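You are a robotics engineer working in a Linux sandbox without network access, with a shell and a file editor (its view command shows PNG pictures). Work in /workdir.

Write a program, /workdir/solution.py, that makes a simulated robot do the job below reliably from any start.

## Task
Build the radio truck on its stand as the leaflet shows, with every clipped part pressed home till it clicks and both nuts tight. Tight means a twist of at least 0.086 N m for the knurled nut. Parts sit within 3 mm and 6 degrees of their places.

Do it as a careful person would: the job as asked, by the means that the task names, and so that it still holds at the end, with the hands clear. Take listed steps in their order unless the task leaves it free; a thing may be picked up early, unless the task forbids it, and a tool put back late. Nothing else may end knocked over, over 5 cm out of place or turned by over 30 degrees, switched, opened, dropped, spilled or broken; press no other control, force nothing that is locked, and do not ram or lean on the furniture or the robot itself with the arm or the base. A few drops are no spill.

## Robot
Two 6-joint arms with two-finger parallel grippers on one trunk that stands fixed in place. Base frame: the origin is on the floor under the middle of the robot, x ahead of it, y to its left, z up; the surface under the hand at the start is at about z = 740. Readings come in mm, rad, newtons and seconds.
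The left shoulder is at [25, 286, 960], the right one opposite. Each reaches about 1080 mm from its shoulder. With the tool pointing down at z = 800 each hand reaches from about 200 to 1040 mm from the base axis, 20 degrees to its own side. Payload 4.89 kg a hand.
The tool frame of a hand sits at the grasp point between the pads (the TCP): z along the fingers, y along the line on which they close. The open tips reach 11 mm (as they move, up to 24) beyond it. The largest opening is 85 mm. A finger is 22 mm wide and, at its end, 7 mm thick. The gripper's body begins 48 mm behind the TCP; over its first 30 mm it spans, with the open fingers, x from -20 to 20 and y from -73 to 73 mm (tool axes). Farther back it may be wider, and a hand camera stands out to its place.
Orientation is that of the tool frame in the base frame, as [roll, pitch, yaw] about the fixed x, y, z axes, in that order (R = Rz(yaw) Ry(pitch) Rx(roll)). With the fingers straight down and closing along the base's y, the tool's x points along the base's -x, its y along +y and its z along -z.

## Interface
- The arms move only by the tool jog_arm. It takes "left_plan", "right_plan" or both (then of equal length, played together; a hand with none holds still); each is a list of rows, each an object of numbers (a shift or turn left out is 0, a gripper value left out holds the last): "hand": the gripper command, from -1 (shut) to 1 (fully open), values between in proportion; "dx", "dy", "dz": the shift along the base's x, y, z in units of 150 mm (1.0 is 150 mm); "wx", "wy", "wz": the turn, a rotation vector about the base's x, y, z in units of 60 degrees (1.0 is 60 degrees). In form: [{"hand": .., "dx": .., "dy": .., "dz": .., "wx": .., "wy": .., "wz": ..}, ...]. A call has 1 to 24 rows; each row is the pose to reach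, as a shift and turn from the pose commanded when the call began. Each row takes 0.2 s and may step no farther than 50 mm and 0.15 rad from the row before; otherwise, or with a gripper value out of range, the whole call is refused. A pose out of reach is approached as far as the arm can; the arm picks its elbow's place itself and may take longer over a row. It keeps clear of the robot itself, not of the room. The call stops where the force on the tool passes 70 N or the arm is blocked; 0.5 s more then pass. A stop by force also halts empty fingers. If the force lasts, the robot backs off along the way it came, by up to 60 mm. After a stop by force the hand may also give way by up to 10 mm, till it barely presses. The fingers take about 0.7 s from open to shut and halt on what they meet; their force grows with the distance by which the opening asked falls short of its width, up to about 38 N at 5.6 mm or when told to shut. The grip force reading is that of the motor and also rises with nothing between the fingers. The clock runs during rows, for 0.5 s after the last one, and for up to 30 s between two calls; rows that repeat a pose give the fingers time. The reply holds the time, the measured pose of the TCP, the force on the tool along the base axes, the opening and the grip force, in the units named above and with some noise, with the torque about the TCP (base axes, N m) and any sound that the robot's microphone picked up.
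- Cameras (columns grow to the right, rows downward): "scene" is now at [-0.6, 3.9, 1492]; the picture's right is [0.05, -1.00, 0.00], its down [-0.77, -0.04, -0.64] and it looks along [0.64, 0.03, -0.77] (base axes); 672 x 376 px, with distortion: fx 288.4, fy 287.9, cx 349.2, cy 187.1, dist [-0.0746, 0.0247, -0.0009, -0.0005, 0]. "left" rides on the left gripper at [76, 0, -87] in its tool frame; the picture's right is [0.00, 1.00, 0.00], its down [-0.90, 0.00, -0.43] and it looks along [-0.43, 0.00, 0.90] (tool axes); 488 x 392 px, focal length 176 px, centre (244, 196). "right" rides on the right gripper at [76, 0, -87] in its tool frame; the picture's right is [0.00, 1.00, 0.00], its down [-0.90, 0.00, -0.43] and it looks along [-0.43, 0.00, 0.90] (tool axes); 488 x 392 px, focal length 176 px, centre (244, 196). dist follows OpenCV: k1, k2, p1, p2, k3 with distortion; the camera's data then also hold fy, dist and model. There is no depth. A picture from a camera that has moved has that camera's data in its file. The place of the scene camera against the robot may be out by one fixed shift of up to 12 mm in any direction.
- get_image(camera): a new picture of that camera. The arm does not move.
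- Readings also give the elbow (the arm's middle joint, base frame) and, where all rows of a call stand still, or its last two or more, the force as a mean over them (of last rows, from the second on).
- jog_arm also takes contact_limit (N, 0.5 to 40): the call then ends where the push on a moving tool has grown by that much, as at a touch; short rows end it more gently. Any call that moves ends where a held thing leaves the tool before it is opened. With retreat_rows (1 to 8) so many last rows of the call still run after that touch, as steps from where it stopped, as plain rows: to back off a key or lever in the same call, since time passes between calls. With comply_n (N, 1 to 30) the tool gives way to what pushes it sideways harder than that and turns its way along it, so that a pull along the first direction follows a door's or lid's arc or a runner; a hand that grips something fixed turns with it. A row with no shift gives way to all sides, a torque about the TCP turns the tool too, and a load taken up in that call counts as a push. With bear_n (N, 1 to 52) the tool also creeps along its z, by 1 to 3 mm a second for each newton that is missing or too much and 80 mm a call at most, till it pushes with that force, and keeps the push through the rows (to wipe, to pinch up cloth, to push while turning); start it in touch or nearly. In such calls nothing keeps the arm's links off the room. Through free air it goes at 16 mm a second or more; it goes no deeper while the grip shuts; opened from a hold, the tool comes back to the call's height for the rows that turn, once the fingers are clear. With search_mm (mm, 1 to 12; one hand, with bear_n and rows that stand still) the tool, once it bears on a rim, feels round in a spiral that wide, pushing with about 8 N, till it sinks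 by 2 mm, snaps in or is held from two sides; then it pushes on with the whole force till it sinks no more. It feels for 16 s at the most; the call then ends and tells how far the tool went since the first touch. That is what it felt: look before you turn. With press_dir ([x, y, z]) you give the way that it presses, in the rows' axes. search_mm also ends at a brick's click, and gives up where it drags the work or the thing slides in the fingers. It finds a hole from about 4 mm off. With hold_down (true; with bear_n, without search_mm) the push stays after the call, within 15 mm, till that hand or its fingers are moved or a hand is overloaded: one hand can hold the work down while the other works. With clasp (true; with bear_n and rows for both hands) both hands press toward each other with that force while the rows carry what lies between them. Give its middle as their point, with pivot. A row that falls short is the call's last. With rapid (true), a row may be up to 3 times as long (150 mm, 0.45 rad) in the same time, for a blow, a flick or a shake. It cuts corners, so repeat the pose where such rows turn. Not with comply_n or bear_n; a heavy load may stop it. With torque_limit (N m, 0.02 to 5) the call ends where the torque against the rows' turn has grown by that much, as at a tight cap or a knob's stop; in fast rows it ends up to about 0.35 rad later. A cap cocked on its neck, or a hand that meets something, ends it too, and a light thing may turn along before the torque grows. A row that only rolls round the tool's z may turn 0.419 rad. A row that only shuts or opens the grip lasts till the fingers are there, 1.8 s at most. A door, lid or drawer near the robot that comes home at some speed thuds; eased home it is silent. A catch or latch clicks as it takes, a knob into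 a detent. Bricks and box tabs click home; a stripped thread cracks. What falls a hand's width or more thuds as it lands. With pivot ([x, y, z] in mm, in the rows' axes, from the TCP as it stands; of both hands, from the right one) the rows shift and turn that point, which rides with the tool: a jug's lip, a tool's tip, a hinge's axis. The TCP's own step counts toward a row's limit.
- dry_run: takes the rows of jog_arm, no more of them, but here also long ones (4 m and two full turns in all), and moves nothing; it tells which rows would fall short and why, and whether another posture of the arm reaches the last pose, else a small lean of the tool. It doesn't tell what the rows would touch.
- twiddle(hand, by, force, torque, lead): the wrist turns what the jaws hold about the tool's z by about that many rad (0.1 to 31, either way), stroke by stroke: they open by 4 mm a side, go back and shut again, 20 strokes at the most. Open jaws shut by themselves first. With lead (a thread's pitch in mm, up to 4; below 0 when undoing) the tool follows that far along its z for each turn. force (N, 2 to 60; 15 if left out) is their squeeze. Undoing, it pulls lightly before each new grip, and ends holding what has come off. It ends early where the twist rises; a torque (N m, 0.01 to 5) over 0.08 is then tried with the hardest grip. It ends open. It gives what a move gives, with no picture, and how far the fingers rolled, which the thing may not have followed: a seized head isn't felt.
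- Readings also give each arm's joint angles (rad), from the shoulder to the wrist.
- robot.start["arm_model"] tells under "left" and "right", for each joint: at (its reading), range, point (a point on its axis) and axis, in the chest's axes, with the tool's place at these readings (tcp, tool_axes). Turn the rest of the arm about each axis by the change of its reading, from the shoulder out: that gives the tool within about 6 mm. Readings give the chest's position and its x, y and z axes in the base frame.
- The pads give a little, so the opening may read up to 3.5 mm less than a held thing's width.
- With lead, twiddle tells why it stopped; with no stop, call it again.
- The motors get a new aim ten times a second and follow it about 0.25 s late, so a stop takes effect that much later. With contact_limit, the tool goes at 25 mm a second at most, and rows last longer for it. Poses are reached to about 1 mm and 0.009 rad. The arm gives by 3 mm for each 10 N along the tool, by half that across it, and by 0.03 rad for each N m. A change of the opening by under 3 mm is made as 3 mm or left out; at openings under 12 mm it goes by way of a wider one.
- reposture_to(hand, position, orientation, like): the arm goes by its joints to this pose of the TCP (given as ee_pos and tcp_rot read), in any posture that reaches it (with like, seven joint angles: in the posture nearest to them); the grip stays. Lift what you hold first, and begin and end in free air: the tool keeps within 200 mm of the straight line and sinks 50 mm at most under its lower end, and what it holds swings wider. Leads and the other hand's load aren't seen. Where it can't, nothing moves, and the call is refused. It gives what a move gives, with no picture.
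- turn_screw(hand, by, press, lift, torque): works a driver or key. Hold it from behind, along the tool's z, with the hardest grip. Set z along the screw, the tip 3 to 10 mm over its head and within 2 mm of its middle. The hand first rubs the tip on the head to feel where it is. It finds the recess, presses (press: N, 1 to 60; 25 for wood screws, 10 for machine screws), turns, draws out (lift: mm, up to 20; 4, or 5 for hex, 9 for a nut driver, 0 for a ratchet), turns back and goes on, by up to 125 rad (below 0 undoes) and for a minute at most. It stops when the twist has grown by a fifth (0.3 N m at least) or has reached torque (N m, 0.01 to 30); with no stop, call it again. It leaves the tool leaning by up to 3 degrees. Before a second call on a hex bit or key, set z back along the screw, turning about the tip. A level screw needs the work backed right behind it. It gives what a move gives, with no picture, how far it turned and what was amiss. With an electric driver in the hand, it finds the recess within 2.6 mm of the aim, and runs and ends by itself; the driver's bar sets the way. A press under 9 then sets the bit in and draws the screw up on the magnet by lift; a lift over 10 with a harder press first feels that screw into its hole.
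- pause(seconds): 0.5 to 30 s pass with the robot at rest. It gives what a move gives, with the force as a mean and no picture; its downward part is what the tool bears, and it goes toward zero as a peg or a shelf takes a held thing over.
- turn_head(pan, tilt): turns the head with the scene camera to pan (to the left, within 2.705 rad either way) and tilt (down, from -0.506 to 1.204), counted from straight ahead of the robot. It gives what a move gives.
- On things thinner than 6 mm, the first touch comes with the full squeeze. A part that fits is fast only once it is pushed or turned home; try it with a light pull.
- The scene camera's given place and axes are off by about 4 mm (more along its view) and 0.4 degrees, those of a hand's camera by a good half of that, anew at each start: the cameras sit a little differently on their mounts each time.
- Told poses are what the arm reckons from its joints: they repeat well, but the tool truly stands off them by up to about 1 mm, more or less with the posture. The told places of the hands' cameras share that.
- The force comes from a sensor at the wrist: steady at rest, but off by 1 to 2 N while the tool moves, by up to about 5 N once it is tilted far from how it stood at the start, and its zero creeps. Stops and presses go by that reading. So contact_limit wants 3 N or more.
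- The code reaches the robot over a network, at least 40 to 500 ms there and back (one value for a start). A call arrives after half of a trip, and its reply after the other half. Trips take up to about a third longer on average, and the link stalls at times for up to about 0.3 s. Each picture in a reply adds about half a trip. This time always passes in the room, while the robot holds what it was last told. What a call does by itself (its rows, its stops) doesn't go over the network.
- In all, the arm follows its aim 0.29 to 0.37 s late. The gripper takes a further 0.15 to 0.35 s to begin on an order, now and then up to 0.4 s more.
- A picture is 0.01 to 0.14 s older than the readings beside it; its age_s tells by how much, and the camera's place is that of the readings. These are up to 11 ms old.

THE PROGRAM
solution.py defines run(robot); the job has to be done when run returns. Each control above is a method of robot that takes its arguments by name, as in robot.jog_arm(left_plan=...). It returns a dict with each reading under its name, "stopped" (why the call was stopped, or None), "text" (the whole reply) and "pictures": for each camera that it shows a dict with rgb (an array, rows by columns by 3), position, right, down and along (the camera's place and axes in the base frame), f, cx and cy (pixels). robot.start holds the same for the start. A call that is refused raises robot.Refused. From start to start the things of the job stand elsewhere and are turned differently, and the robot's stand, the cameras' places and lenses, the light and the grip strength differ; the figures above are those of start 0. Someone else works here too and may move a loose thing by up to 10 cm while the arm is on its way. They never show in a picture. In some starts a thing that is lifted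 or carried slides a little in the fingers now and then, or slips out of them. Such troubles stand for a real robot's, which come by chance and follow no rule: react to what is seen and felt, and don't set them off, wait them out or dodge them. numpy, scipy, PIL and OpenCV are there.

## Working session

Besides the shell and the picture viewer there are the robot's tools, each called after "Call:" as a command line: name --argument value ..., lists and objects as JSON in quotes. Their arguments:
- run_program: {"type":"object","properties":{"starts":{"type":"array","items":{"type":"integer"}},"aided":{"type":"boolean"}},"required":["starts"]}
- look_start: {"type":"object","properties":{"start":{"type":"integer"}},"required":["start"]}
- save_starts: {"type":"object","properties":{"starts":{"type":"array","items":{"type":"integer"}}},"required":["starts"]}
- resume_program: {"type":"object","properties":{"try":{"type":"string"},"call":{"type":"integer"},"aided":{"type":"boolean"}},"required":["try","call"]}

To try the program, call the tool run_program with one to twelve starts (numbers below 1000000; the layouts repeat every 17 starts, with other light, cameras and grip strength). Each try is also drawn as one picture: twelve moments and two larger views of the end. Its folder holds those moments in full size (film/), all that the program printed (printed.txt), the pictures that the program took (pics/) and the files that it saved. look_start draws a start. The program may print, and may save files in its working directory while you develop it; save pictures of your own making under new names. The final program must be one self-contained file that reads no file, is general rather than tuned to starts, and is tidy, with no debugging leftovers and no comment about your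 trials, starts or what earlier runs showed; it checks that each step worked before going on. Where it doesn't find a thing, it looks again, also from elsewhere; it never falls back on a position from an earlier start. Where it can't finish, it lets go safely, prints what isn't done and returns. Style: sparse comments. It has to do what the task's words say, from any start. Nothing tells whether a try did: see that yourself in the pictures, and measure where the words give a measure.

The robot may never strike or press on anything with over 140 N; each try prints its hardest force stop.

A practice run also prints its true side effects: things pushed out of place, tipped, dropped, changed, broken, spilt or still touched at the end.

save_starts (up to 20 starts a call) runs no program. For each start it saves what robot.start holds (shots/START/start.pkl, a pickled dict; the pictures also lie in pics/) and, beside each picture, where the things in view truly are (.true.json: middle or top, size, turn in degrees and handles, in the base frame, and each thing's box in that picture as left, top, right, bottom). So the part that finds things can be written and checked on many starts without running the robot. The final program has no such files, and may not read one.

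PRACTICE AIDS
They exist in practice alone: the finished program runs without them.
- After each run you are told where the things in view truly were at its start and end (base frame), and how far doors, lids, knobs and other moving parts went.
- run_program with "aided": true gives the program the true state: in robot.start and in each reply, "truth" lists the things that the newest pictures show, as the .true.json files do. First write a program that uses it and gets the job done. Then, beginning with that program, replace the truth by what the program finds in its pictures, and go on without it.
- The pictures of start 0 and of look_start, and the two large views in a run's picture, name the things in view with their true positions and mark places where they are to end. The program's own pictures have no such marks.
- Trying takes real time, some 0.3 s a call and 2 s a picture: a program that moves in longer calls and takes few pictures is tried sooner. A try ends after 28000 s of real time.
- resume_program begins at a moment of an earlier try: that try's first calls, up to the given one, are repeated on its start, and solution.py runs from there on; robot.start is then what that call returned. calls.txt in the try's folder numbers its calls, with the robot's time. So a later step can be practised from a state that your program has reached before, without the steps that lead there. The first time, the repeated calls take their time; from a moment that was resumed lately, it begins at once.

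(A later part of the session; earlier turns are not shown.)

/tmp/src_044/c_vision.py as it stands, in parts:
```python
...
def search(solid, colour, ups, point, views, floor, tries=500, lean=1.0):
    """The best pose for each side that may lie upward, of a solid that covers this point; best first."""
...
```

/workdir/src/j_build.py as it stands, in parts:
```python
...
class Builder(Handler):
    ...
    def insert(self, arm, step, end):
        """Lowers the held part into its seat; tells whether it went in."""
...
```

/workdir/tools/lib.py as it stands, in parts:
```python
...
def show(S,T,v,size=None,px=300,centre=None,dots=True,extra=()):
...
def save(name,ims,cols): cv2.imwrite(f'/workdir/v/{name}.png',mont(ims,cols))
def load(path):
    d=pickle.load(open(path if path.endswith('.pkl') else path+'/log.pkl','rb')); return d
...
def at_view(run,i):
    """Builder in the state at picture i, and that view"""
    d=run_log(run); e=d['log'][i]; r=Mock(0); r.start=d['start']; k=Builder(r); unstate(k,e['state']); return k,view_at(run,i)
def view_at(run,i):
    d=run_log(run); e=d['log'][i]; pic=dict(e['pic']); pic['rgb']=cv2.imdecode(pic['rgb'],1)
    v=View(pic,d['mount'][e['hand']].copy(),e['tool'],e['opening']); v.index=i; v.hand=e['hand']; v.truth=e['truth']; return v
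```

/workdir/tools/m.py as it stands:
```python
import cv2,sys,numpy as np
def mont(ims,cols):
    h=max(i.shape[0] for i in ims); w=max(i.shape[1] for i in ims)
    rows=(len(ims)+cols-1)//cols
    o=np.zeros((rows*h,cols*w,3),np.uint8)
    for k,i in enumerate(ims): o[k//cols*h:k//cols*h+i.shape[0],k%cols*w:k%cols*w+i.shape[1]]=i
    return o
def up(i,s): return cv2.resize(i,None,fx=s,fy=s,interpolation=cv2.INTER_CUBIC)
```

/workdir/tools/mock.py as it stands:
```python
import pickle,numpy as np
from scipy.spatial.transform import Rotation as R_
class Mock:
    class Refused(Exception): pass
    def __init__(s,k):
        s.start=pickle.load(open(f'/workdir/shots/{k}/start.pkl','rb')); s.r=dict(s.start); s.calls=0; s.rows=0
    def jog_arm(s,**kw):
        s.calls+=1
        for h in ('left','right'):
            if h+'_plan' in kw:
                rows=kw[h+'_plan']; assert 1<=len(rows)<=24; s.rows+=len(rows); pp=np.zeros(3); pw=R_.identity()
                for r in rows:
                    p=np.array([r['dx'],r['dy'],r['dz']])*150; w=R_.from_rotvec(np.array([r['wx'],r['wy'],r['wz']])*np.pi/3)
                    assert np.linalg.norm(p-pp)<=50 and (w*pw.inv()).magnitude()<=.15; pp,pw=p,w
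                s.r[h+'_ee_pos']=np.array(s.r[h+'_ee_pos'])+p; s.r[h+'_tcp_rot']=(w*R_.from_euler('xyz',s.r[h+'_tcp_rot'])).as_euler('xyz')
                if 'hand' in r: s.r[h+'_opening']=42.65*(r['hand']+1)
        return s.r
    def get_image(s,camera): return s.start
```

```bash
cd /workdir; grep -E "calibrated|-- mount|\] truck|touch|SEARCHED|\] held|followed|seated" runs/046_start310/notes.txt | cut -c1-150 | awk -F'[][]' '$2<100 || $2>=335' | head -130
```

```text
[26] calibrated right [732.7 89.9 780.3] [-0. -0. -89.8] 0.56 [-0.3 0.2 -1.8 0.3 0.2 -0.2]
[64] calibrated left [733.6 90.5 781.4] [0. -0. -89.9] 0.49 [-1. -0.8 1. 0.2 -0. 0.2]
[343] -- mount motor left [5. 0. 21.4] [180. 0. 0.] 42 7.3
[353] held 86 motor [0.2 -0.1 -1.4 0.3 0.1 -0.5] s0.52 l94 [0.8 0.9] first 0.00
[353] truck [0.6 0.3 0.3 -0. -0. -0.1] s0.58 l548
[355] touch [0.4 -0.3 5.3] [0.4 0.1 1.3]
[356] > jog_arm {'bear_n': 8, 'search_mm': 3} stopped in row 5 (left hand): it sank and bears again, or is held from two sides | the left tool went si
[356] SEARCHED [-1.4 -0.8 1.7] [1.6 0.1 1.9]
[383] held 91 strap [-0.2 0. 0.6 0. -0. -0. ] s0.71 l76 [0.8 0. ] first 0.00
[408] held 96 stopper [-0.1 -0. -0.1 0. -1. -0. ] s0.41 l25 [0.6 0.2] first 0.07
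[422] -- mount geared axle left [0. -51.6 40.1] [180. 0. 180.] 24.700000000000003 2.3
[434] held 101 geared axle [0.7 0.2 -1.2 -0.3 -0.5 -0.1] s0.42 l266 [0.7 0.2] first 0.00
[434] truck [-0.1 -0.1 0. -0. -0. 0.2] s0.46 l351
[436] touch [0.4 0.4 8.4] [0.4 0.4 1. ]
[437] > jog_arm {'bear_n': 8, 'search_mm': 3}  | the left tool went since the first touch: [-1.9, 1.5, -1.8]
[437] SEARCHED [-1.4 1.9 -1.3] [-5.2 -4. 8.5]
[441] seated geared axle 102 [0.5 1. 0.2 -1.4 0.5 0.6] s0.53 l260 set()
[464] held 107 receiver [1.6 0. -0.4 -0. 0.4 0. ] s0.88 l31 [0.6 0. ] first 0.13
[490] held 112 lamp bar [0.1 -0. 0.7 -0.1 0.2 0.1] s0.58 l142 [0.5 0. ] first 0.00
[506] -- mount plain axle left [0. 48.6 40.4] [180. 0. 0.] 18.700000000000003 3.5
[518] held 117 plain axle [0.1 0.2 -0.8 -0.4 -0.1 -0.2] s0.43 l250 [0.7 0.2] first 0.00
[518] truck [0.3 0.8 0.2 0. -0. 0.1] s0.56 l592
[520] touch [0.3 0.5 7.2] [0.3 0.3 1.1]
[521] > jog_arm {'bear_n': 8, 'search_mm': 3}  | the left tool went since the first touch: [-3.8, 0.6, -1.0]
[521] SEARCHED [-4. 0.9 -1.3] [-3. 3.5 9.4]
[525] seated plain axle 118 [-1.7 -0.6 0.1 -0.5 0.6 -1. ] s0.54 l241 set()
[535] -- mount keeper left [0. 0. 27.6] [180. 0. 0.] 32 2.0
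[547] held 123 keeper [0.1 -0. 0. -0. 0.6 0.1] s0.52 l101 [0.4 0.1] first 0.00
[547] truck [0.3 -0.5 0.1 -0. -0. -0.4] s0.42 l728
[549] touch [0.6 0. 4.2] [-0.2 0.1 1.8]
[550] > jog_arm {'bear_n': 8, 'search_mm': 3} stopped in row 5 (left hand): it sank and bears again, or is held from two sides | the left tool went si
[550] SEARCHED [-1.8 -1.2 1.1] [0.9 1.5 2. ]
[577] held 128 keeper [-1.2 0. -0.7 1.1 5.4 -1.2] s0.64 l133 [0.8 0. ] SLID 0.11
[601] held 133 keeper [0.5 0. -1.2 -0.3 -0.3 0.1] s0.57 l129 [0.7 0.1] first 0.00
[615] -- mount keeper left [5.8 0. 28.8] [180. 15. 0.] 32 7.7
[626] held 138 keeper [-0.5 -0. 0.5 0. -2.7 -0.2] s0.50 l120 [0.3 0. ] first 0.00
[626] truck [-0.5 -0.2 0.2 0. 0. 0.4] s0.50 l800
[628] touch [0.6 -0.7 0.4] [-1.1 -0.1 1. ]
[647] -- mount receiver right [0. 0. 27.8] [180. 0. 180.] 16 5.8
[659] held 143 receiver [-0.4 -0. 0.3 0.1 0.1 -0.2] s0.63 l86 [-0.1 0. ] first 0.00
[659] truck [-0.8 -0.6 0.1 -0. 0. 0.2] s0.45 l659
[661] touch [-0. -0.3 2.8] [-1.5 -0.8 5.1]
[662] > jog_arm {'bear_n': 8, 'search_mm': 3} stopped in row 5 (right hand): it sank and bears again, or is held from two sides | the right tool went 
[662] SEARCHED [-1.1 -0.8 -0.2] [0.5 0.1 0.6]
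[720] followed truck [-0.2 0.2 -0.8 -0. 0. -0.2] 0.55
[802] held 181 servo [-0.5 0. 0.2 0.2 -0.2 -0.3] s0.48 l49 [0.9 0. ] first 0.02
[816] -- mount servo left [0. 0. 16.5] [180. 0. 0.] 12 4.7
[828] held 186 servo [0.5 0. -0. 0. -0.7 -0. ] s0.49 l50 [-0.1 0. ] first 0.02
[828] truck [0.9 0.5 0.3 -0. -0. -0.4] s0.44 l694
[830] touch [-0.2 -0.7 1.4] [-0.2 0.3 5.6]
[847] -- mount battery left [0. 0. 20.6] [180. 0. 0.] 32 2.1
[858] held 191 battery [-1.2 0.1 -0.1 0.4 0.5 -0.1] s0.51 l128 [0.6 0. ] first 0.00
[858] truck [-0.2 0.4 0.1 0.1 0. 0. ] s0.43 l957
[860] touch [0.2 -0.2 1. ] [0.6 -0.6 1.3]
[864] seated battery 192 [0.7 0.3 0.1 0.6 -0.3 0.8] s0.54 l132 set()
[876] -- mount strap left [0. 0. 29.] [180. 0. 180.] 7 1.9
[889] held 197 strap [-0.7 -0. 0.6 0. -2.9 -0.1] s0.54 l78 [0.8 0.3] first 0.00
[889] truck [0. 0.1 0.2 0. -0. 0.1] s0.47 l853
[891] touch [-0.2 -0.5 8.8] [0.1 -0.6 1.5]
[892] > jog_arm {'bear_n': 8, 'search_mm': 3}  | the left tool went since the first touch: [0.0, 0.4, -1.9]
[892] SEARCHED [-0.1 0.2 -1.7] [0.5 -3. 6.9]
[896] seated strap 198 [-0.9 -0.5 -0.4 -0.8 0.1 -0.2] s0.57 l93 set()
[908] -- mount nut right [0. 0. 23.5] [180. 0. 180.] 15.6 1.9
[919] held 203 nut [0.1 -0. 0.3 -0. 0.6 -0. ] s0.51 l24 [-0.1 0. ] first 0.00
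[919] truck [-0.6 -0.1 -0.2 -0. -0. 0.1] s0.54 l1151
[921] touch [0.1 -0.1 -0.6] [-1.4 -2. 5.5]
[1012] held 208 nut [-0.3 -0. 0.2 -0. -1. -0. ] s0.56 l24 [0.7 0. ] first 0.02
[1026] -- mount nut right [0. 0. 23.5] [180. 0. 180.] 15.6 1.7
[1037] held 213 nut [0. -0. 0.4 0. 0.6 -0. ] s0.55 l25 [0.1 0. ] first 0.00
[1037] truck [0. -1. -0.1 -0. -0. 0.6] s0.54 l996
[1039] touch [-0.3 0.5 -0.9] [-2. -2.9 5.6]
[1119] -- mount bumper left [0. 0. 16.5] [180. 0. 180.] 58 4.5
[1132] held 218 bumper [0.5 0. -0.9 -0.1 -1.2 0.1] s0.76 l98 [0.9 0. ] first 0.00
[1132] truck [1. 0.5 0.1 0. -0. 0.1] s0.44 l420
[1134] touch [0.2 0.2 2.5] [0.4 0. 1.2]
[1164] held 223 bumper [-0.4 0. -0.2 -0. -1.1 -0. ] s0.79 l87 [1. 0.1] first 0.00
[1178] -- mount bumper right [0. 0. 16.5] [180. 0. 180.] 58 1.6
[1189] held 228 bumper [-0.6 -0. 0.4 0.1 0.6 -0.1] s0.83 l99 [0.9 0. ] first 0.00
[1189] truck [-1.3 -1. -0.2 0. 0. 0.1] s0.54 l420
[1191] touch [-0.2 0.7 -0.6] [-2.4 0.5 5.3]
[1239] held 233 bumper [0.1 -0.1 0.3 -0.6 2.1 0.4] s0.81 l94 [0.9 0. ] first 0.00
[1264] held 238 bumper [-0.1 0. -0.3 -0.1 -0.5 0.1] s0.70 l87 [0.9 0.2] first 0.00
[1279] -- mount bumper right [0. 0. 16.5] [180. 0. 0.] 58 1.6
[1291] held 243 bumper [-0.5 0. 0.1 0.2 1.4 0. ] s0.89 l97 [0.9 0. ] first 0.00
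[1291] truck [0.1 0.6 -0.1 0. 0. -0.1] s0.56 l417
[1293] touch [0.4 0.5 8.8] [-1.7 -1.2 5.3]
[1294] > jog_arm {'bear_n': 8, 'search_mm': 3} stopped in row 5 (right hand): it sank and bears again, or is held from two sides | the right tool went
[1294] SEARCHED [-0.6 0.4 1. ] [-0.2 -0.9 0.3]
[1324] held 248 stopper [-0. 0. 0.5 0. 0.4 0. ] s0.51 l14 [0.7 0. ] first 0.13
[1340] -- mount body right [0. 0. 26.] [180. 0. 0.] 56 1.4
[1344] truck [0. 0.4 -0.2 -0. -0. -0.1] s0.57 l1526
[1355] held 254 body [0.3 -0. 0.2 0.3 0.2 0.1] s0.46 l334 [0.9 0. ] first 0.00
[1357] touch [0.1 0.1 0. ] [-1.5 -2. 4.6]
[1361] seated body 255 [-0.2 -0.8 -0.1 0.2 -0.8 -0. ] s0.47 l402 set()
[1386] held 260 stopper [0.1 0. 0.1 -0. -0.9 0. ] s0.66 l24 [0.7 0. ] first 0.04
[1400] -- mount stopper left [0. 0. 21.5] [180. 0. 180.] 14 2.1
[1411] held 265 stopper [-0.1 0. 0.4 -0. -0.1 0. ] s0.52 l15 [0. 0.] first 0.06
[1411] truck [0.9 0.2 0.2 0. -0. -0.1] s0.38 l910
[1413] touch [0.7 -0.1 9.1] [1.5 0.7 5. ]
[1414] > jog_arm {'bear_n': 8, 'search_mm': 3}  | the left tool went since the first touch: [1.8, -1.1, -0.1]
[1414] SEARCHED [2.6 -1.1 1.7] [-3. 8.5 9.9]
[1449] held 270 stopper [-0.7 -0. -0.3 -0. 0.8 -0. ] s0.67 l15 [0.6 0. ] first 0.21
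[1463] -- mount stopper left [0. 0. 21.5] [180. 0. 0.] 14 2.5
[1474] held 275 stopper [-0.1 0. 0.4 0. -0.2 0. ] s0.47 l15 [0.1 0. ] first 0.18
[1474] truck [0. -0.4 0. 0. 0. -0.3] s0.42 l891
[1476] touch [0.1 -0.3 9.5] [-0.6 0.5 5. ]
[1477] > jog_arm {'bear_n': 8, 'search_mm': 3} stopped in row 5 (left hand): it sank and bears again, or is held from two sides | the left tool went s
[1477] SEARCHED [0.3 -0.1 1.8] [0. 0.5 1.8]
[1503] -- mount aerial right [5.6 0. 43.7] [180. -15. 180.] 8.2 5.7
[1520] held 280 aerial [-0.5 -0. -0.2 -0.2 0. -0. ] s0.35 l52 [-0.3 0.4] first 0.10
[1520] truck [-0.4 -0. 0. -0. 0. -0. ] s0.44 l659
[1522] touch [0.2 -0.2 11.3] [-2. 0.1 6. ]
[1523] > jog_arm {'bear_n': 8, 'search_mm': 3} stopped in row 5 (right hand): it sank and bears again, or is held from two sides | the right tool went
[1523] SEARCHED [-0.4 -1.2 2. ] [-2.1 1.1 1.2]
[1543] -- mount lamp bar right [0. 0. 18.1] [180. 0. 0.] 50 2.2
[1555] held 285 lamp bar [0.3 -0. 0.1 0.2 -1.5 -0.1] s0.47 l140 [0.2 0. ] first 0.00
[1555] truck [0.3 -0.4 -0. 0. 0. -0.1] s0.48 l633
[1557] touch [0.8 0.5 1.7] [-1.4 -1.4 4.8]
[1572] -- mount spoiler right [0. -2.1 39.6] [180. 7.5 -90. ] 30 2.9
[1583] held 290 spoiler [-0.1 0. 0.7 0.1 0.2 0.1] s0.57 l165 [0.3 0. ] first 0.00
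[1583] truck [0.5 -0.2 -0.1 0. 0. 0.2] s0.55 l1143
[1585] touch [0.7 -0. 0.6] [-1.4 -2.2 5.7]
```

```bash
cd /workdir; cat /tmp/puts.py; grep -n "stopper\|'nut'" src/b4_parts.py src/b1_models.py | cut -c1-220; tools/py /tmp/puts.py 40 2>&1 | grep -E "stopper|nut" | cut -c1-170 | head -70
```

```text
import glob,re,sys,collections,numpy as np
from scipy.spatial.transform import Rotation as R
num=r'\[([^\]]*)\]'
stat=collections.defaultdict(list)
for f in sorted(glob.glob('/workdir/runs/0[34]*/notes.txt')):
    if f.split('/')[3][:3]<sys.argv[1]: continue
    kind=None; pend=[]
    for l in open(f):
        if m:=re.search(r'-- (?:lay open|mount) (.*?) (left|right)',l): kind=m[1]
        elif m:=re.search(r'\] put '+num+' '+num,l): pend.append((kind,np.array(m[1].split(),float),np.array(m[2].split(),float)))
        elif m:=re.search(r'\] examine (.*?) \[[^\]]*\] '+num+' '+num,l):
            p,e=np.array(m[2].split(),float),np.array(m[3].split(),float)
            for x in pend:
                if x[0]==m[1] and np.linalg.norm(x[1]-p)<45:
                    z=lambda e:R.from_euler('xyz',e,True).as_matrix()[2]
                    a,b=z(x[2]),z(e); t=lambda v:round(np.degrees(np.arccos(np.clip(v[2],-1,1))))
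                    stat[m[1]].append((t(a),t(b),f.split('/')[3])); pend=[y for y in pend if y is not x]; break
for k,v in stat.items():
    print(k,len(v),'tipped puts',sum(3<a%90<87 for a,b,_ in v),'odd:',[x for x in v if abs(x[0]-x[1])>30])
src/b4_parts.py:43:    'nut': Kind([RED], turns(x=2, z=24), [EZ, EX], [Pinch(EY, 15.6, (0, 0, 2), 3), Pinch(EZ, 12.6, (0, 0, 0), 3, 4)]),
src/b4_parts.py:44:    'stopper': Kind([BLACK], turns(z=24), [EZ, EX], [Pinch(EY, 14, (0, 0, 2), 5), Pinch(EZ, 13.4, (0, 0, 0), 3, 4)]),
src/b4_parts.py:71:    Step('nut', shift(-47, 0, 27.5), 9, 2.5),
src/b4_parts.py:72:    Step('nut', shift(31, 0, 27.5), 9, 2.5),
src/b4_parts.py:76:    Step('stopper', shift(-106, 0, DECK + 6.7), 10, 4.5, 11),
src/b4_parts.py:77:    Step('stopper', shift(104, 0, DECK + 6.7), 10, 4.5, 11),
src/b1_models.py:122:def stopper_pieces():
src/b1_models.py:136:    'battery': Solid(battery_pieces()), 'strap': Solid(strap_pieces()), 'nut': Solid(nut_pieces()), 'bumper': Solid(bumper_pieces()),
src/b1_models.py:137:    'body': Solid(body_pieces(), 3), 'spoiler': Solid(spoiler_pieces()), 'lamp bar': Solid(lamp_bar_pieces()), 'stopper': Solid(stopper_pieces()), 'aerial': Solid(aerial_pieces()),
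```

```bash
cd /workdir; cat src/b4_parts.py; sed -n 85,135p src/b1_models.py; cat > /tmp/puts2.py <<'E'
import glob,re,sys,collections,numpy as np
from scipy.spatial.transform import Rotation as R
num=r'\[([^\]]*)\]'
for f in sorted(glob.glob('/workdir/runs/0[34]*/notes.txt')):
    if f.split('/')[3][:3]<sys.argv[1]: continue
    kind=None; pend=[]
    for l in open(f):
        if m:=re.search(r'-- (?:lay open|mount) (.*?) (left|right) '+num+' '+num+r' ([\d.]+)',l): kind=m[1]; g=(m[3],m[4],m[5])
        elif m:=re.search(r'\] put '+num+' '+num+' '+num+' '+num,l): pend.append((kind,np.array(m[1].split(),float),np.array(m[2].split(),float),g,m[3],m[4]))
        elif m:=re.search(r'\] examine (.*?) \[[^\]]*\] '+num+' '+num,l):
            p,e=np.array(m[2].split(),float),np.array(m[3].split(),float)
            for x in pend:
                if x[0]==m[1] and np.linalg.norm(x[1]-p)<45:
                    z=lambda e:R.from_euler('xyz',e,True).as_matrix()[2]
                    a,b=z(x[2]),z(e); t=lambda v:round(np.degrees(np.arccos(np.clip(v[2],-1,1))))
                    if m[1] in sys.argv[2:] and 3<t(a)%90<87: print(f.split('/')[3],m[1],'tip',t(a),'->',t(b),'dz',round(x[1][2]-p[2],1),'dxy',round(np.linalg.norm((x[1]-p)[:2]),1),x[3:])
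                    pend=[y for y in pend if y is not x]; break
E
tools/py /tmp/puts2.py 030 stopper nut
```

```text
# ---------------------------------------------------------------- how each kind of part may lie, and where it is taken

# A part looks the same after any of its turns; its ups are the directions in it that may point up at rest.
Kind = collections.namedtuple('Kind', 'colours turns ups pinches')
# The jaws close along the axis to the width; the fingertips go about so deep past the point. One with a cost is for moving only.
Pinch = collections.namedtuple('Pinch', 'axis width point depth cost', defaults=(0,))


def leaning(degrees):
    return np.cos(np.radians(degrees)) * EZ + np.sin(np.radians(degrees)) * EX


def turns(x=1, y=1, z=1):
    return np.array([turn(EX, 360 * i / x) @ turn(EY, 360 * j / y) @ turn(EZ, 360 * k / z) for i, j, k in np.ndindex(x, y, z)])


def wheel_pinches(outer):
    return [pinch for side in BOTH for pinch in (Pinch(EY, outer - 39.3, (0, side * (outer + 39.3) / 2, 20), 4), Pinch(EX, 59, (0, side * (outer - 9), 0), 6, 3))]


KINDS = {
    'body': Kind([YELLOW], turns(), [EZ], [Pinch(EY, 56, (0, 0, 18), 12), Pinch(EY, 76, (0, 0, -14), 2, 3)] +
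                 [Pinch(EZ, 24.5, (-50, 30 * side, -12.2), 6, 3) for side in BOTH]),
    'geared axle': Kind([BLACK], turns(y=24), [EZ], wheel_pinches(64)),
    'plain axle': Kind([BLACK], turns(y=24, z=2), [EZ], wheel_pinches(58)),
    'spoiler': Kind([RED], turns(), [EZ, leaning(52), leaning(-52), -EZ],
                    [Pinch(EX, 30, (0, 0, 24), 8), Pinch(EY, 46, (0, 0, 10), 5, 1)] + [Pinch(EY, 2, (0, 45 * side, 28), 2, 1) for side in BOTH]),
    'battery': Kind([BLUE], turns(z=2), [EZ, EY, -EZ], [Pinch(EY, 32, (0, 0, 3), 6), Pinch(EX, 62, (0, 0, 0), 3, 3), Pinch(EZ, 18, (0, 0, 0), 3, 3)]),
    'keeper': Kind([BLUE], turns(z=2), [EZ, leaning(57), leaning(126), -EZ],
                   [Pinch(EY, 32, (0, 0, 7), 3), Pinch(EX, 10, (0, 0, 7), 3, 1), Pinch(EY, 69, (0, 0, -1), 4, 2)]),
    'bumper': Kind([ORANGE], turns(x=2, z=2), [EZ, EX], [Pinch(EY, 58, (0, 0, 2), 5), Pinch(EX, 17, (0, 0, 2), 5), Pinch(EZ, 16, (0, 0, 0), 3, 2)]),
    'servo': Kind([PURPLE], turns(), [EZ, EY, -EY, EX, -EX],
                  [Pinch(EY, 12, (0, 0, -1), 7), Pinch(EX, 23, (0, 0, -3), 2, 1), Pinch(EZ, 29.7, (0, 0, 0), 3, 4)]),
    'receiver': Kind([GREEN], turns(z=2), [EZ, EY, EX, -EZ],
                     [Pinch(EY, 16, (0, 0, 2), 2.7), Pinch(EX, 26, (0, 0, 0), 1, 2), Pinch(EZ, 16, (0, 0, 0), 1, 2)]),
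    'motor': Kind([METAL, YELLOW], turns(y=24), [EZ, EY, -EY], [Pinch(EY, 42, (0, 0, 0), 5), Pinch(EX, 24, (0, -3, 0), 6, 2)]),
    'strap': Kind([BLACK], turns(z=2), [EZ, unit(EY - 0.35 * EZ), -EZ],
                  [Pinch(EY, 7, (0, 0, 8), 3.5), Pinch(EX, 32, (0, 0, 8), 2, 3), Pinch(EY, 14, (30, 0, 1.5), 5, 3), Pinch(EZ, 13, (0, 0, 6.5), 2, 3)]),
    'lamp bar': Kind([BLACK], turns(x=2), [EZ, EX, -EX],
                     [Pinch(EY, 50, (0, 0, 1), 4), Pinch(EX, 12, (0.5, 0, 1), 4, 3), Pinch(EZ, 12, (0, 0, 0), 3, 2)]),
    'nut': Kind([RED], turns(x=2, z=24), [EZ, EX], [Pinch(EY, 15.6, (0, 0, 2), 3), Pinch(EZ, 12.6, (0, 0, 0), 3, 4)]),
    'stopper': Kind([BLACK], turns(z=24), [EZ, EX], [Pinch(EY, 14, (0, 0, 2), 5), Pinch(EZ, 13.4, (0, 0, 0), 3, 4)]),
    'aerial': Kind([BLACK], turns(z=24), [EX], [Pinch(EY, 8.2, (0, 0, 23), 5)]),
}
AERIAL_HOLDER = shift(255.5, 17.3, -26)

# The leaflet's order: the part, its place on the chassis, how far it slides down into its seat, how far above the seat
# it may rest before it is pressed, and the force (N) with which a clipped part is pressed while it is still held.
@dataclasses.dataclass(eq=False)
class Step:
    kind: str
    seat: np.ndarray
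    entry: float
    catch: float
    force: int = 0


DECK = 44.0
STEPS = [
    Step('motor', shift(-68, 0.7, 13), 14, 3.5, 26),
    Step('geared axle', shift(-87.7, 0, 13.5), 18, 4),
    Step('plain axle', shift(85.3, 0, 13.5), 18, 4),
    Step('keeper', shift(-88, 0, 27.7), 13, 3.5, 26),
    Step('keeper', shift(85, 0, 27.7), 13, 3.5, 26),
    Step('receiver', shift(55, 15, 8), 6, 2.2, 20),
    Step('servo', shift(55, -15.7, 15), 6, 3, 20),
    Step('battery', shift(-8, 0, 9), 8, 2),
    Step('strap', shift(-8, 0, 18), 16, 3),
    Step('nut', shift(-47, 0, 27.5), 9, 2.5),
    Step('nut', shift(31, 0, 27.5), 9, 2.5),
    Step('bumper', shift(-129, 0, 8), 10, 4, 20),
    Step('bumper', shift(129, 0, 8), 10, 4, 20),
    Step('body', shift(0, 0, DECK), 30, 3),
    Step('stopper', shift(-106, 0, DECK + 6.7), 10, 4.5, 11),
    Step('stopper', shift(104, 0, DECK + 6.7), 10, 4.5, 11),
    Step('aerial', shift(66, 27, DECK - 2), 12, 6, 20),
    Step('lamp bar', shift(4, 0, DECK + 35), 8, 4, 20),
    Step('spoiler', shift(-76, 0, DECK), 8, 4, 20),
]

def nut_pieces():
    return [tube('z', (0, 0), (-6.3, 6.3), 7.8, RED)] + [spot(0, 0, 6.3 * side, 2.4, HOLE) for side in BOTH]


def bumper_pieces():
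    return [slab(8.5, 29, 6, (-8, 8), ORANGE)] + [spot(0, 15 * side, 8 * end, 2.6, HOLE) for side in BOTH for end in BOTH]


def body_pieces():
    def pane(points, out):
        return hull([np.add(p, lift * np.array(out)) for p in points for lift in (-1, 0.3)], BLACK)

    cab = [(x, side * 28, z) for side in BOTH for x, z in ((-36, 0), (46, 0), (-32, 29), (22, 29))]
    pieces = [slab(118, 38, 14, (-24.5, 0), YELLOW), hull(cab, YELLOW), box((52, 92), 13, (0, 1.5), YELLOW),
              pane([(x, side * 26, z) for side in BOTH for x, z in ((42.5, 4.2), (24, 26.6))], (0.77, 0, 0.64)),
              box((118, 118.3), 13, (-17, -5), BLACK), post(66, 27, [(0, 4.5), (10, 4.5)], BLACK)]
    pieces += [spot(x, 0, 0, 2.9, BLACK) for x in (-106, 104)]
    for side in BOTH:
        pieces += [post(-76, 18 * side, [(0, 2), (7, 2)], YELLOW), post(4, 15 * side, [(29, 2), (36, 2)], YELLOW),
                   pane([(x, side * 28, z) for x, z in ((-24, 5), (38, 5), (20, 25), (-24, 25))], (0, side, 0)),
                   box(100, sided((38, 38.2), side), (-11, -8), BLACK)]
    return pieces


def spoiler_pieces():
    pieces = [box(15, 44, (22, 25), RED), box((-15, -13), 44, (25, 31), RED)]
    for side in BOTH:
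        pieces += [box(17, sided((44, 46), side), (19, 34), RED), post(0, 18 * side, [(0, 5), (22, 5)], RED)]
    return pieces


def lamp_bar_pieces():
    return [box(5.5, 25, 6, BLACK)] + [tube('x', (y, 0), (5.5, 6.5), 4, WHITE, 12) for y in (-18, -6, 6, 18)] + [
        spot(0, 15 * side, 6 * end, 2.4, HOLE) for side in BOTH for end in BOTH]


def stopper_pieces():
    return [rod('z', (0, 0), [(-6.7, 7), (4.9, 7), (6.1, 4), (6.7, 1)], BLACK), spot(0, 0, -6.7, 2.8, HOLE)]


def aerial_pieces():
    return [post(0, 0, [(0, 2), (13, 2)], WHITE), post(0, 0, [(13, 4.1), (29, 4.1)], BLACK), post(0, 0, [(29, 1.6), (118.5, 1.6)], WHITE),
            post(0, 0, [(118.5, 2.5), (125, 2.5)], RED)]


SOLIDS = {
    'chassis': Solid(chassis_pieces(), 3),
    'geared axle': Solid(axle_pieces(64, True), 3),
    'plain axle': Solid(axle_pieces(58, False), 3),
    'motor': Solid(motor_pieces()), 'keeper': Solid(keeper_pieces()), 'servo': Solid(servo_pieces()), 'receiver': Solid(receiver_pieces()),
035_start107 stopper tip 20 -> 90 dz 2.5 dxy 3.9 (('22.7 0. 8.7', '180. -67.5 180. ', '14'), '-0.1 0.7 0.3', '-3.1 -0.5 1.1')
035_start107 stopper tip 20 -> 0 dz 1.4 dxy 2.7 (('-21.7 0. 11. ', '180. 67.5 180. ', '14'), '-0.1 -0. 0.5', '2.4 0. -0.1')
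043_start134 stopper tip 20 -> 90 dz 6.5 dxy 8.4 (('24.6 0. 4.1', '180. -67.5 180. ', '14'), '-0. 0.4 -0. ', '1.1 0.1 -3.5')
043_start134 stopper tip 20 -> 0 dz 2.8 dxy 9.8 (('22.7 0. 8.7', '180. -67.5 180. ', '14'), '0.2 -0.1 -0.1', '2.3 0.5 -1.1')
043_start134 stopper tip 20 -> 90 dz 1.9 dxy 11.1 (('-21.7 0. 11. ', '180. 67.5 180. ', '14'), '0.6 -0.7 -0.4', '0.9 0.3 -0.8')
043_start134 stopper tip 20 -> 0 dz 2.7 dxy 9.7 (('-22.7 0. 8.7', '180. 67.5 180. ', '14'), '-0.5 -0.2 0. ', '1.6 0.2 -2.4')
043_start134 stopper tip 20 -> 90 dz 1.8 dxy 10.6 (('-21.7 0. 11. ', '180. -67.5 0. ', '14'), '0.5 0.2 1. ', '1.8 -0.1 -1.6')
043_start134 stopper tip 20 -> 90 dz 1.7 dxy 12.5 (('-21.7 0. 11. ', '180. 67.5 180. ', '14'), '-0.2 -0.3 0.2', '-0.5 -3.1 1.9')
043_start134 stopper tip 10 -> 0 dz 3.5 dxy 1.6 (('-21.9 0. 13.3', '180. -45. 0.', '14'), '0.8 0.7 -0.8', '0.5 -3.1 1.5')
044_start201 stopper tip 20 -> 0 dz 1.7 dxy 3.6 (('-20.7 0. 13.3', '180. -67.5 0. ', '14'), '0.2 -0.4 -0.1', '-1.4 0.6 -0.7')
044_start211 stopper tip 20 -> 90 dz 6.4 dxy 5.3 (('24.6 0. 4.1', '180. 67.5 0. ', '14'), '0.7 -0.2 -0.4', '-0.7 1.3 0.1')
044_start211 stopper tip 20 -> 0 dz 2.7 dxy 3.4 (('-22.7 0. 8.7', '180. -67.5 0. ', '14'), '0.4 -0. -0.9', '0.1 -0.2 1.3')
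046_start305 nut tip 58 -> 90 dz 2.1 dxy 7.2 (('-26.4 0. -0.8', '0. 67.5 0. ', '15.6'), '-0.1 -0. 1. ', '-0.2 0. 3.9')
046_start305 nut tip 24 -> 0 dz 2.5 dxy 4.5 (('-21.7 0. 11. ', '180. 67.5 180. ', '15.6'), '0.1 -0.2 -0.2', '-0.1 0.2 2.3')
046_start305 stopper tip 23 -> 90 dz 2.4 dxy 4.9 (('-22.7 0. 8.7', '180. 67.5 180. ', '14'), '-0.6 -0.5 0.3', '-0.2 0.7 4.8')
046_start305 stopper tip 23 -> 90 dz 2.4 dxy 3.9 (('-22.7 0. 8.7', '180. -67.5 0. ', '14'), '0.1 -0.1 -0.4', '-0.2 0.7 1.9')
046_start305 stopper tip 23 -> 90 dz 5.9 dxy 6.8 (('24.6 0. 4.1', '180. 67.5 0. ', '14'), '0.3 -0.1 -0.3', '0.6 0.4 2.8')
046_start305 stopper tip 23 -> 0 dz 1.8 dxy 3.9 (('21.7 0. 11. ', '180. -67.5 180. ', '14'), '0.2 0.1 0. ', '0.6 -0.7 1. ')
046_start305 stopper tip 23 -> 90 dz 1.9 dxy 4.4 (('-21.7 0. 11. ', '180. 67.5 180. ', '14'), '-0.7 0.1 0.4', '-0.5 -1.4 1.9')
046_start305 stopper tip 23 -> 90 dz 1.9 dxy 2.8 (('21.7 0. 11. ', '180. -67.5 180. ', '14'), '0.2 -0. 0. ', '-0.3 -2.2 -0.6')
046_start305 stopper tip 23 -> 90 dz 5.9 dxy 5.0 (('24.6 0. 4.1', '180. 67.5 0. ', '14'), '0.1 0. -0.8', '-1.3 -1.8 0.1')
046_start305 stopper tip 23 -> 0 dz 1.9 dxy 3.2 (('21.7 0. 11. ', '180. -67.5 180. ', '14'), '-0.6 0.3 0.4', '-0.2 -1.4 -0.5')
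046_start310 nut tip 24 -> 0 dz 2.6 dxy 2.8 (('21.7 0. 11. ', '180. -67.5 180. ', '15.6'), '0.5 0.6 -0.6', '-1.5 1.9 -0.8')
046_start310 stopper tip 23 -> 90 dz 2.1 dxy 3.0 (('21.7 0. 11. ', '180. -67.5 180. ', '14'), '-0. 0.3 -0.2', '-0.2 -1.8 2.6')
046_start310 stopper tip 23 -> 0 dz 2.0 dxy 4.0 (('21.7 0. 11. ', '180. 67.5 0. ', '14'), '0. -0.1 0.3', '-0.2 1.2 1.8')
046_start310 stopper tip 23 -> 90 dz 4.1 dxy 3.6 (('23.6 0. 6.4', '180. 67.5 0. ', '14'), '0.1 0.4 -0.3', '0. 1. 1.7')
046_start310 stopper tip 23 -> 0 dz 2.4 dxy 3.3 (('-22.7 0. 8.7', '180. -67.5 0. ', '14'), '-0.1 0.1 -0.4', '0.2 -1.2 0.1')
```

```bash
cd /workdir; cat tools/lib.py | head -70
```

```text
import sys,pickle,glob,time,os; sys.path.insert(0,'/workdir/tools')
from m import *
for f in sorted(glob.glob('/workdir/src/[a-y]*.py')): exec(compile(open(f).read(),f,'exec'))
def note(*a): pass
np.set_printoptions(precision=2,suppress=True,linewidth=170)
def P6(p,yaw=0,pitch=0,roll=0): return pose(p,Rotation.from_euler('xyz',[roll,pitch,yaw],True).as_matrix())
def fmt(T): return f"{T[:3,3].round(1)} {Rotation.from_matrix(T[:3,:3]).as_euler('xyz',True).round(1)}"
def bright(im): return np.clip(255*(im/255*240/max(30,np.percentile(im,99)))**.7,0,255).astype(np.uint8)
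def show(S,T,v,size=None,px=300,centre=None,dots=True,extra=()):
    size=size or S.radius*2.4; c=apply(T,S.middle if centre is None else np.array(centre,float)); o=v.camera[:3,3]; d=c-o; r=np.linalg.norm(d); d/=r
    ex=unit(np.cross(d,EZ)); ey=np.cross(d,ex)
    uu,vv=np.meshgrid(np.arange(px),np.arange(px))
    m=v.project(c+(ex*(uu[...,None]-px/2)+ey*(vv[...,None]-px/2))*size/px).astype(np.float32)
    im=bright(cv2.remap(v.rgb[...,::-1],m,None,cv2.INTER_CUBIC))
    for (s,t),col in zip(([(S,T)] if dots else [])+list(extra),[(255,255,0)]+[(255,0,255)]*30):
        P=apply(t,s.outline(apply(inverse(t),o),.2)[0])-o
        q=np.c_[P@ex,P@ey]/(P@d)[:,None]*r*px/size+px/2
        for a in q[(abs(q)<5000).all(1)]: cv2.circle(im,(int(a[0]*16),int(a[1]*16)),16,col,-1,cv2.LINE_AA,4)
    return im
def overlay(v,items,sc=2):
    im=up(bright(v.rgb[...,::-1]),sc)
    for s,t in items:
        P=apply(t,s.outline(apply(inverse(t),v.camera[:3,3]),.2)[0]); P=P[apply(inverse(v.camera),P)[:,2]>20]; q=(v.project(P)+.5)*sc-.5
        for a in q[(abs(q)<5000).all(1)]: cv2.circle(im,(int(a[0]*16),int(a[1]*16)),10,(255,255,0),-1,cv2.LINE_AA,4)
    return im
def tool_of(s,h): return pose(s[h+'_ee_pos'],Rotation.from_euler('xyz',s[h+'_tcp_rot']).as_matrix())
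def save(name,ims,cols): cv2.imwrite(f'/workdir/v/{name}.png',mont(ims,cols))
def load(path):
    d=pickle.load(open(path if path.endswith('.pkl') else path+'/log.pkl','rb')); return d
def views_of(d,idx,mounts):
    out=[]
    for i in idx:
        e=d['log'][i]; v=View(e['pic'],mounts[e['hand']],e['tool'],e['opening']); v.index=i; out.append(v)
    return out
def ortho(views,T,xr,yr,z,sc=6,grid=10):
    X,Y=np.meshgrid(np.arange(xr[0],xr[1],1/sc),np.arange(yr[1],yr[0],-1/sc)); P=apply(T,np.stack([X,Y,np.full_like(X,z)],-1))
    tot=0;w=1e-6
    for v in views:
        q=v.project(P).astype(np.float32); im=cv2.remap(v.rgb[...,::-1].astype(np.float32),q,None,cv2.INTER_CUBIC); f=cv2.remap(v.free,q,None,cv2.INTER_NEAREST)[...,None]*(100/np.linalg.norm(P-v.camera[:3,3],axis=-1,keepdims=True))**3
        tot=tot+np.log(im.clip(0)+10)*f; w=w+f
    im=tot/w; im=im-cv2.GaussianBlur(im,(0,0),15*sc).mean(2,keepdims=True); im=np.clip(140+170*im,0,255).astype(np.uint8)
    for x in range(-(-xr[0]//grid)*grid,xr[1],grid):
        cv2.putText(im,str(x),(int((x-xr[0])*sc)-8,10),0,.35,(0,0,255),1)
        for y in range(-(-yr[0]//grid)*grid,yr[1],grid): cv2.circle(im,(int((x-xr[0])*sc),int((yr[1]-y)*sc)),1,(0,0,255),-1)
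    for y in range(-(-yr[0]//grid)*grid,yr[1],grid): cv2.putText(im,str(y),(0,int((yr[1]-y)*sc)+3),0,.35,(0,0,255),1)
    return im
exec(open('/workdir/dev/rec.py').read().replace("NOTES = open('notes.txt', 'w')","").split("class Proxy")[0].replace("def note","def _note"))
exec('def _t'+open('/workdir/dev/rec.py').read().split('def _t')[1])
from mock import Mock
@functools.cache
def run_log(run): return load(glob.glob(f'/workdir/runs/{run}')[0])
def at_view(run,i):
    """Builder in the state at picture i, and that view"""
    d=run_log(run); e=d['log'][i]; r=Mock(0); r.start=d['start']; k=Builder(r); unstate(k,e['state']); return k,view_at(run,i)
def view_at(run,i):
    d=run_log(run); e=d['log'][i]; pic=dict(e['pic']); pic['rgb']=cv2.imdecode(pic['rgb'],1)
    v=View(pic,d['mount'][e['hand']].copy(),e['tool'],e['opening']); v.index=i; v.hand=e['hand']; v.truth=e['truth']; return v
```

```bash
cd /workdir; tools/py - <<'E'
import sys; sys.path.insert(0,'tools')
from lib import *
run='046_start305'; ims=[]
for first in (210,215,220,225):
    k,v=at_view(run,first+3)
    t=min((t for t in k.scene.loose if t.kind=='stopper'),key=lambda t:np.linalg.norm(t.middle-v.tool[:3,3]))
    for i in range(first,first+4): ims.append(show(t.solid,t.place,view_at(run,i),size=36,px=200,dots=i%5==3))
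    k,v=at_view(run,first+4); a=[a for a in k.arms if a.load][0]
    ims.append(show(t.solid,v.tool@a.load.held,v,size=40,px=200,dots=False))
    ims.append(show(t.solid,v.tool@a.load.held,v,size=40,px=200))
save('stop',ims,6)
E
```

```text
(no output)
```

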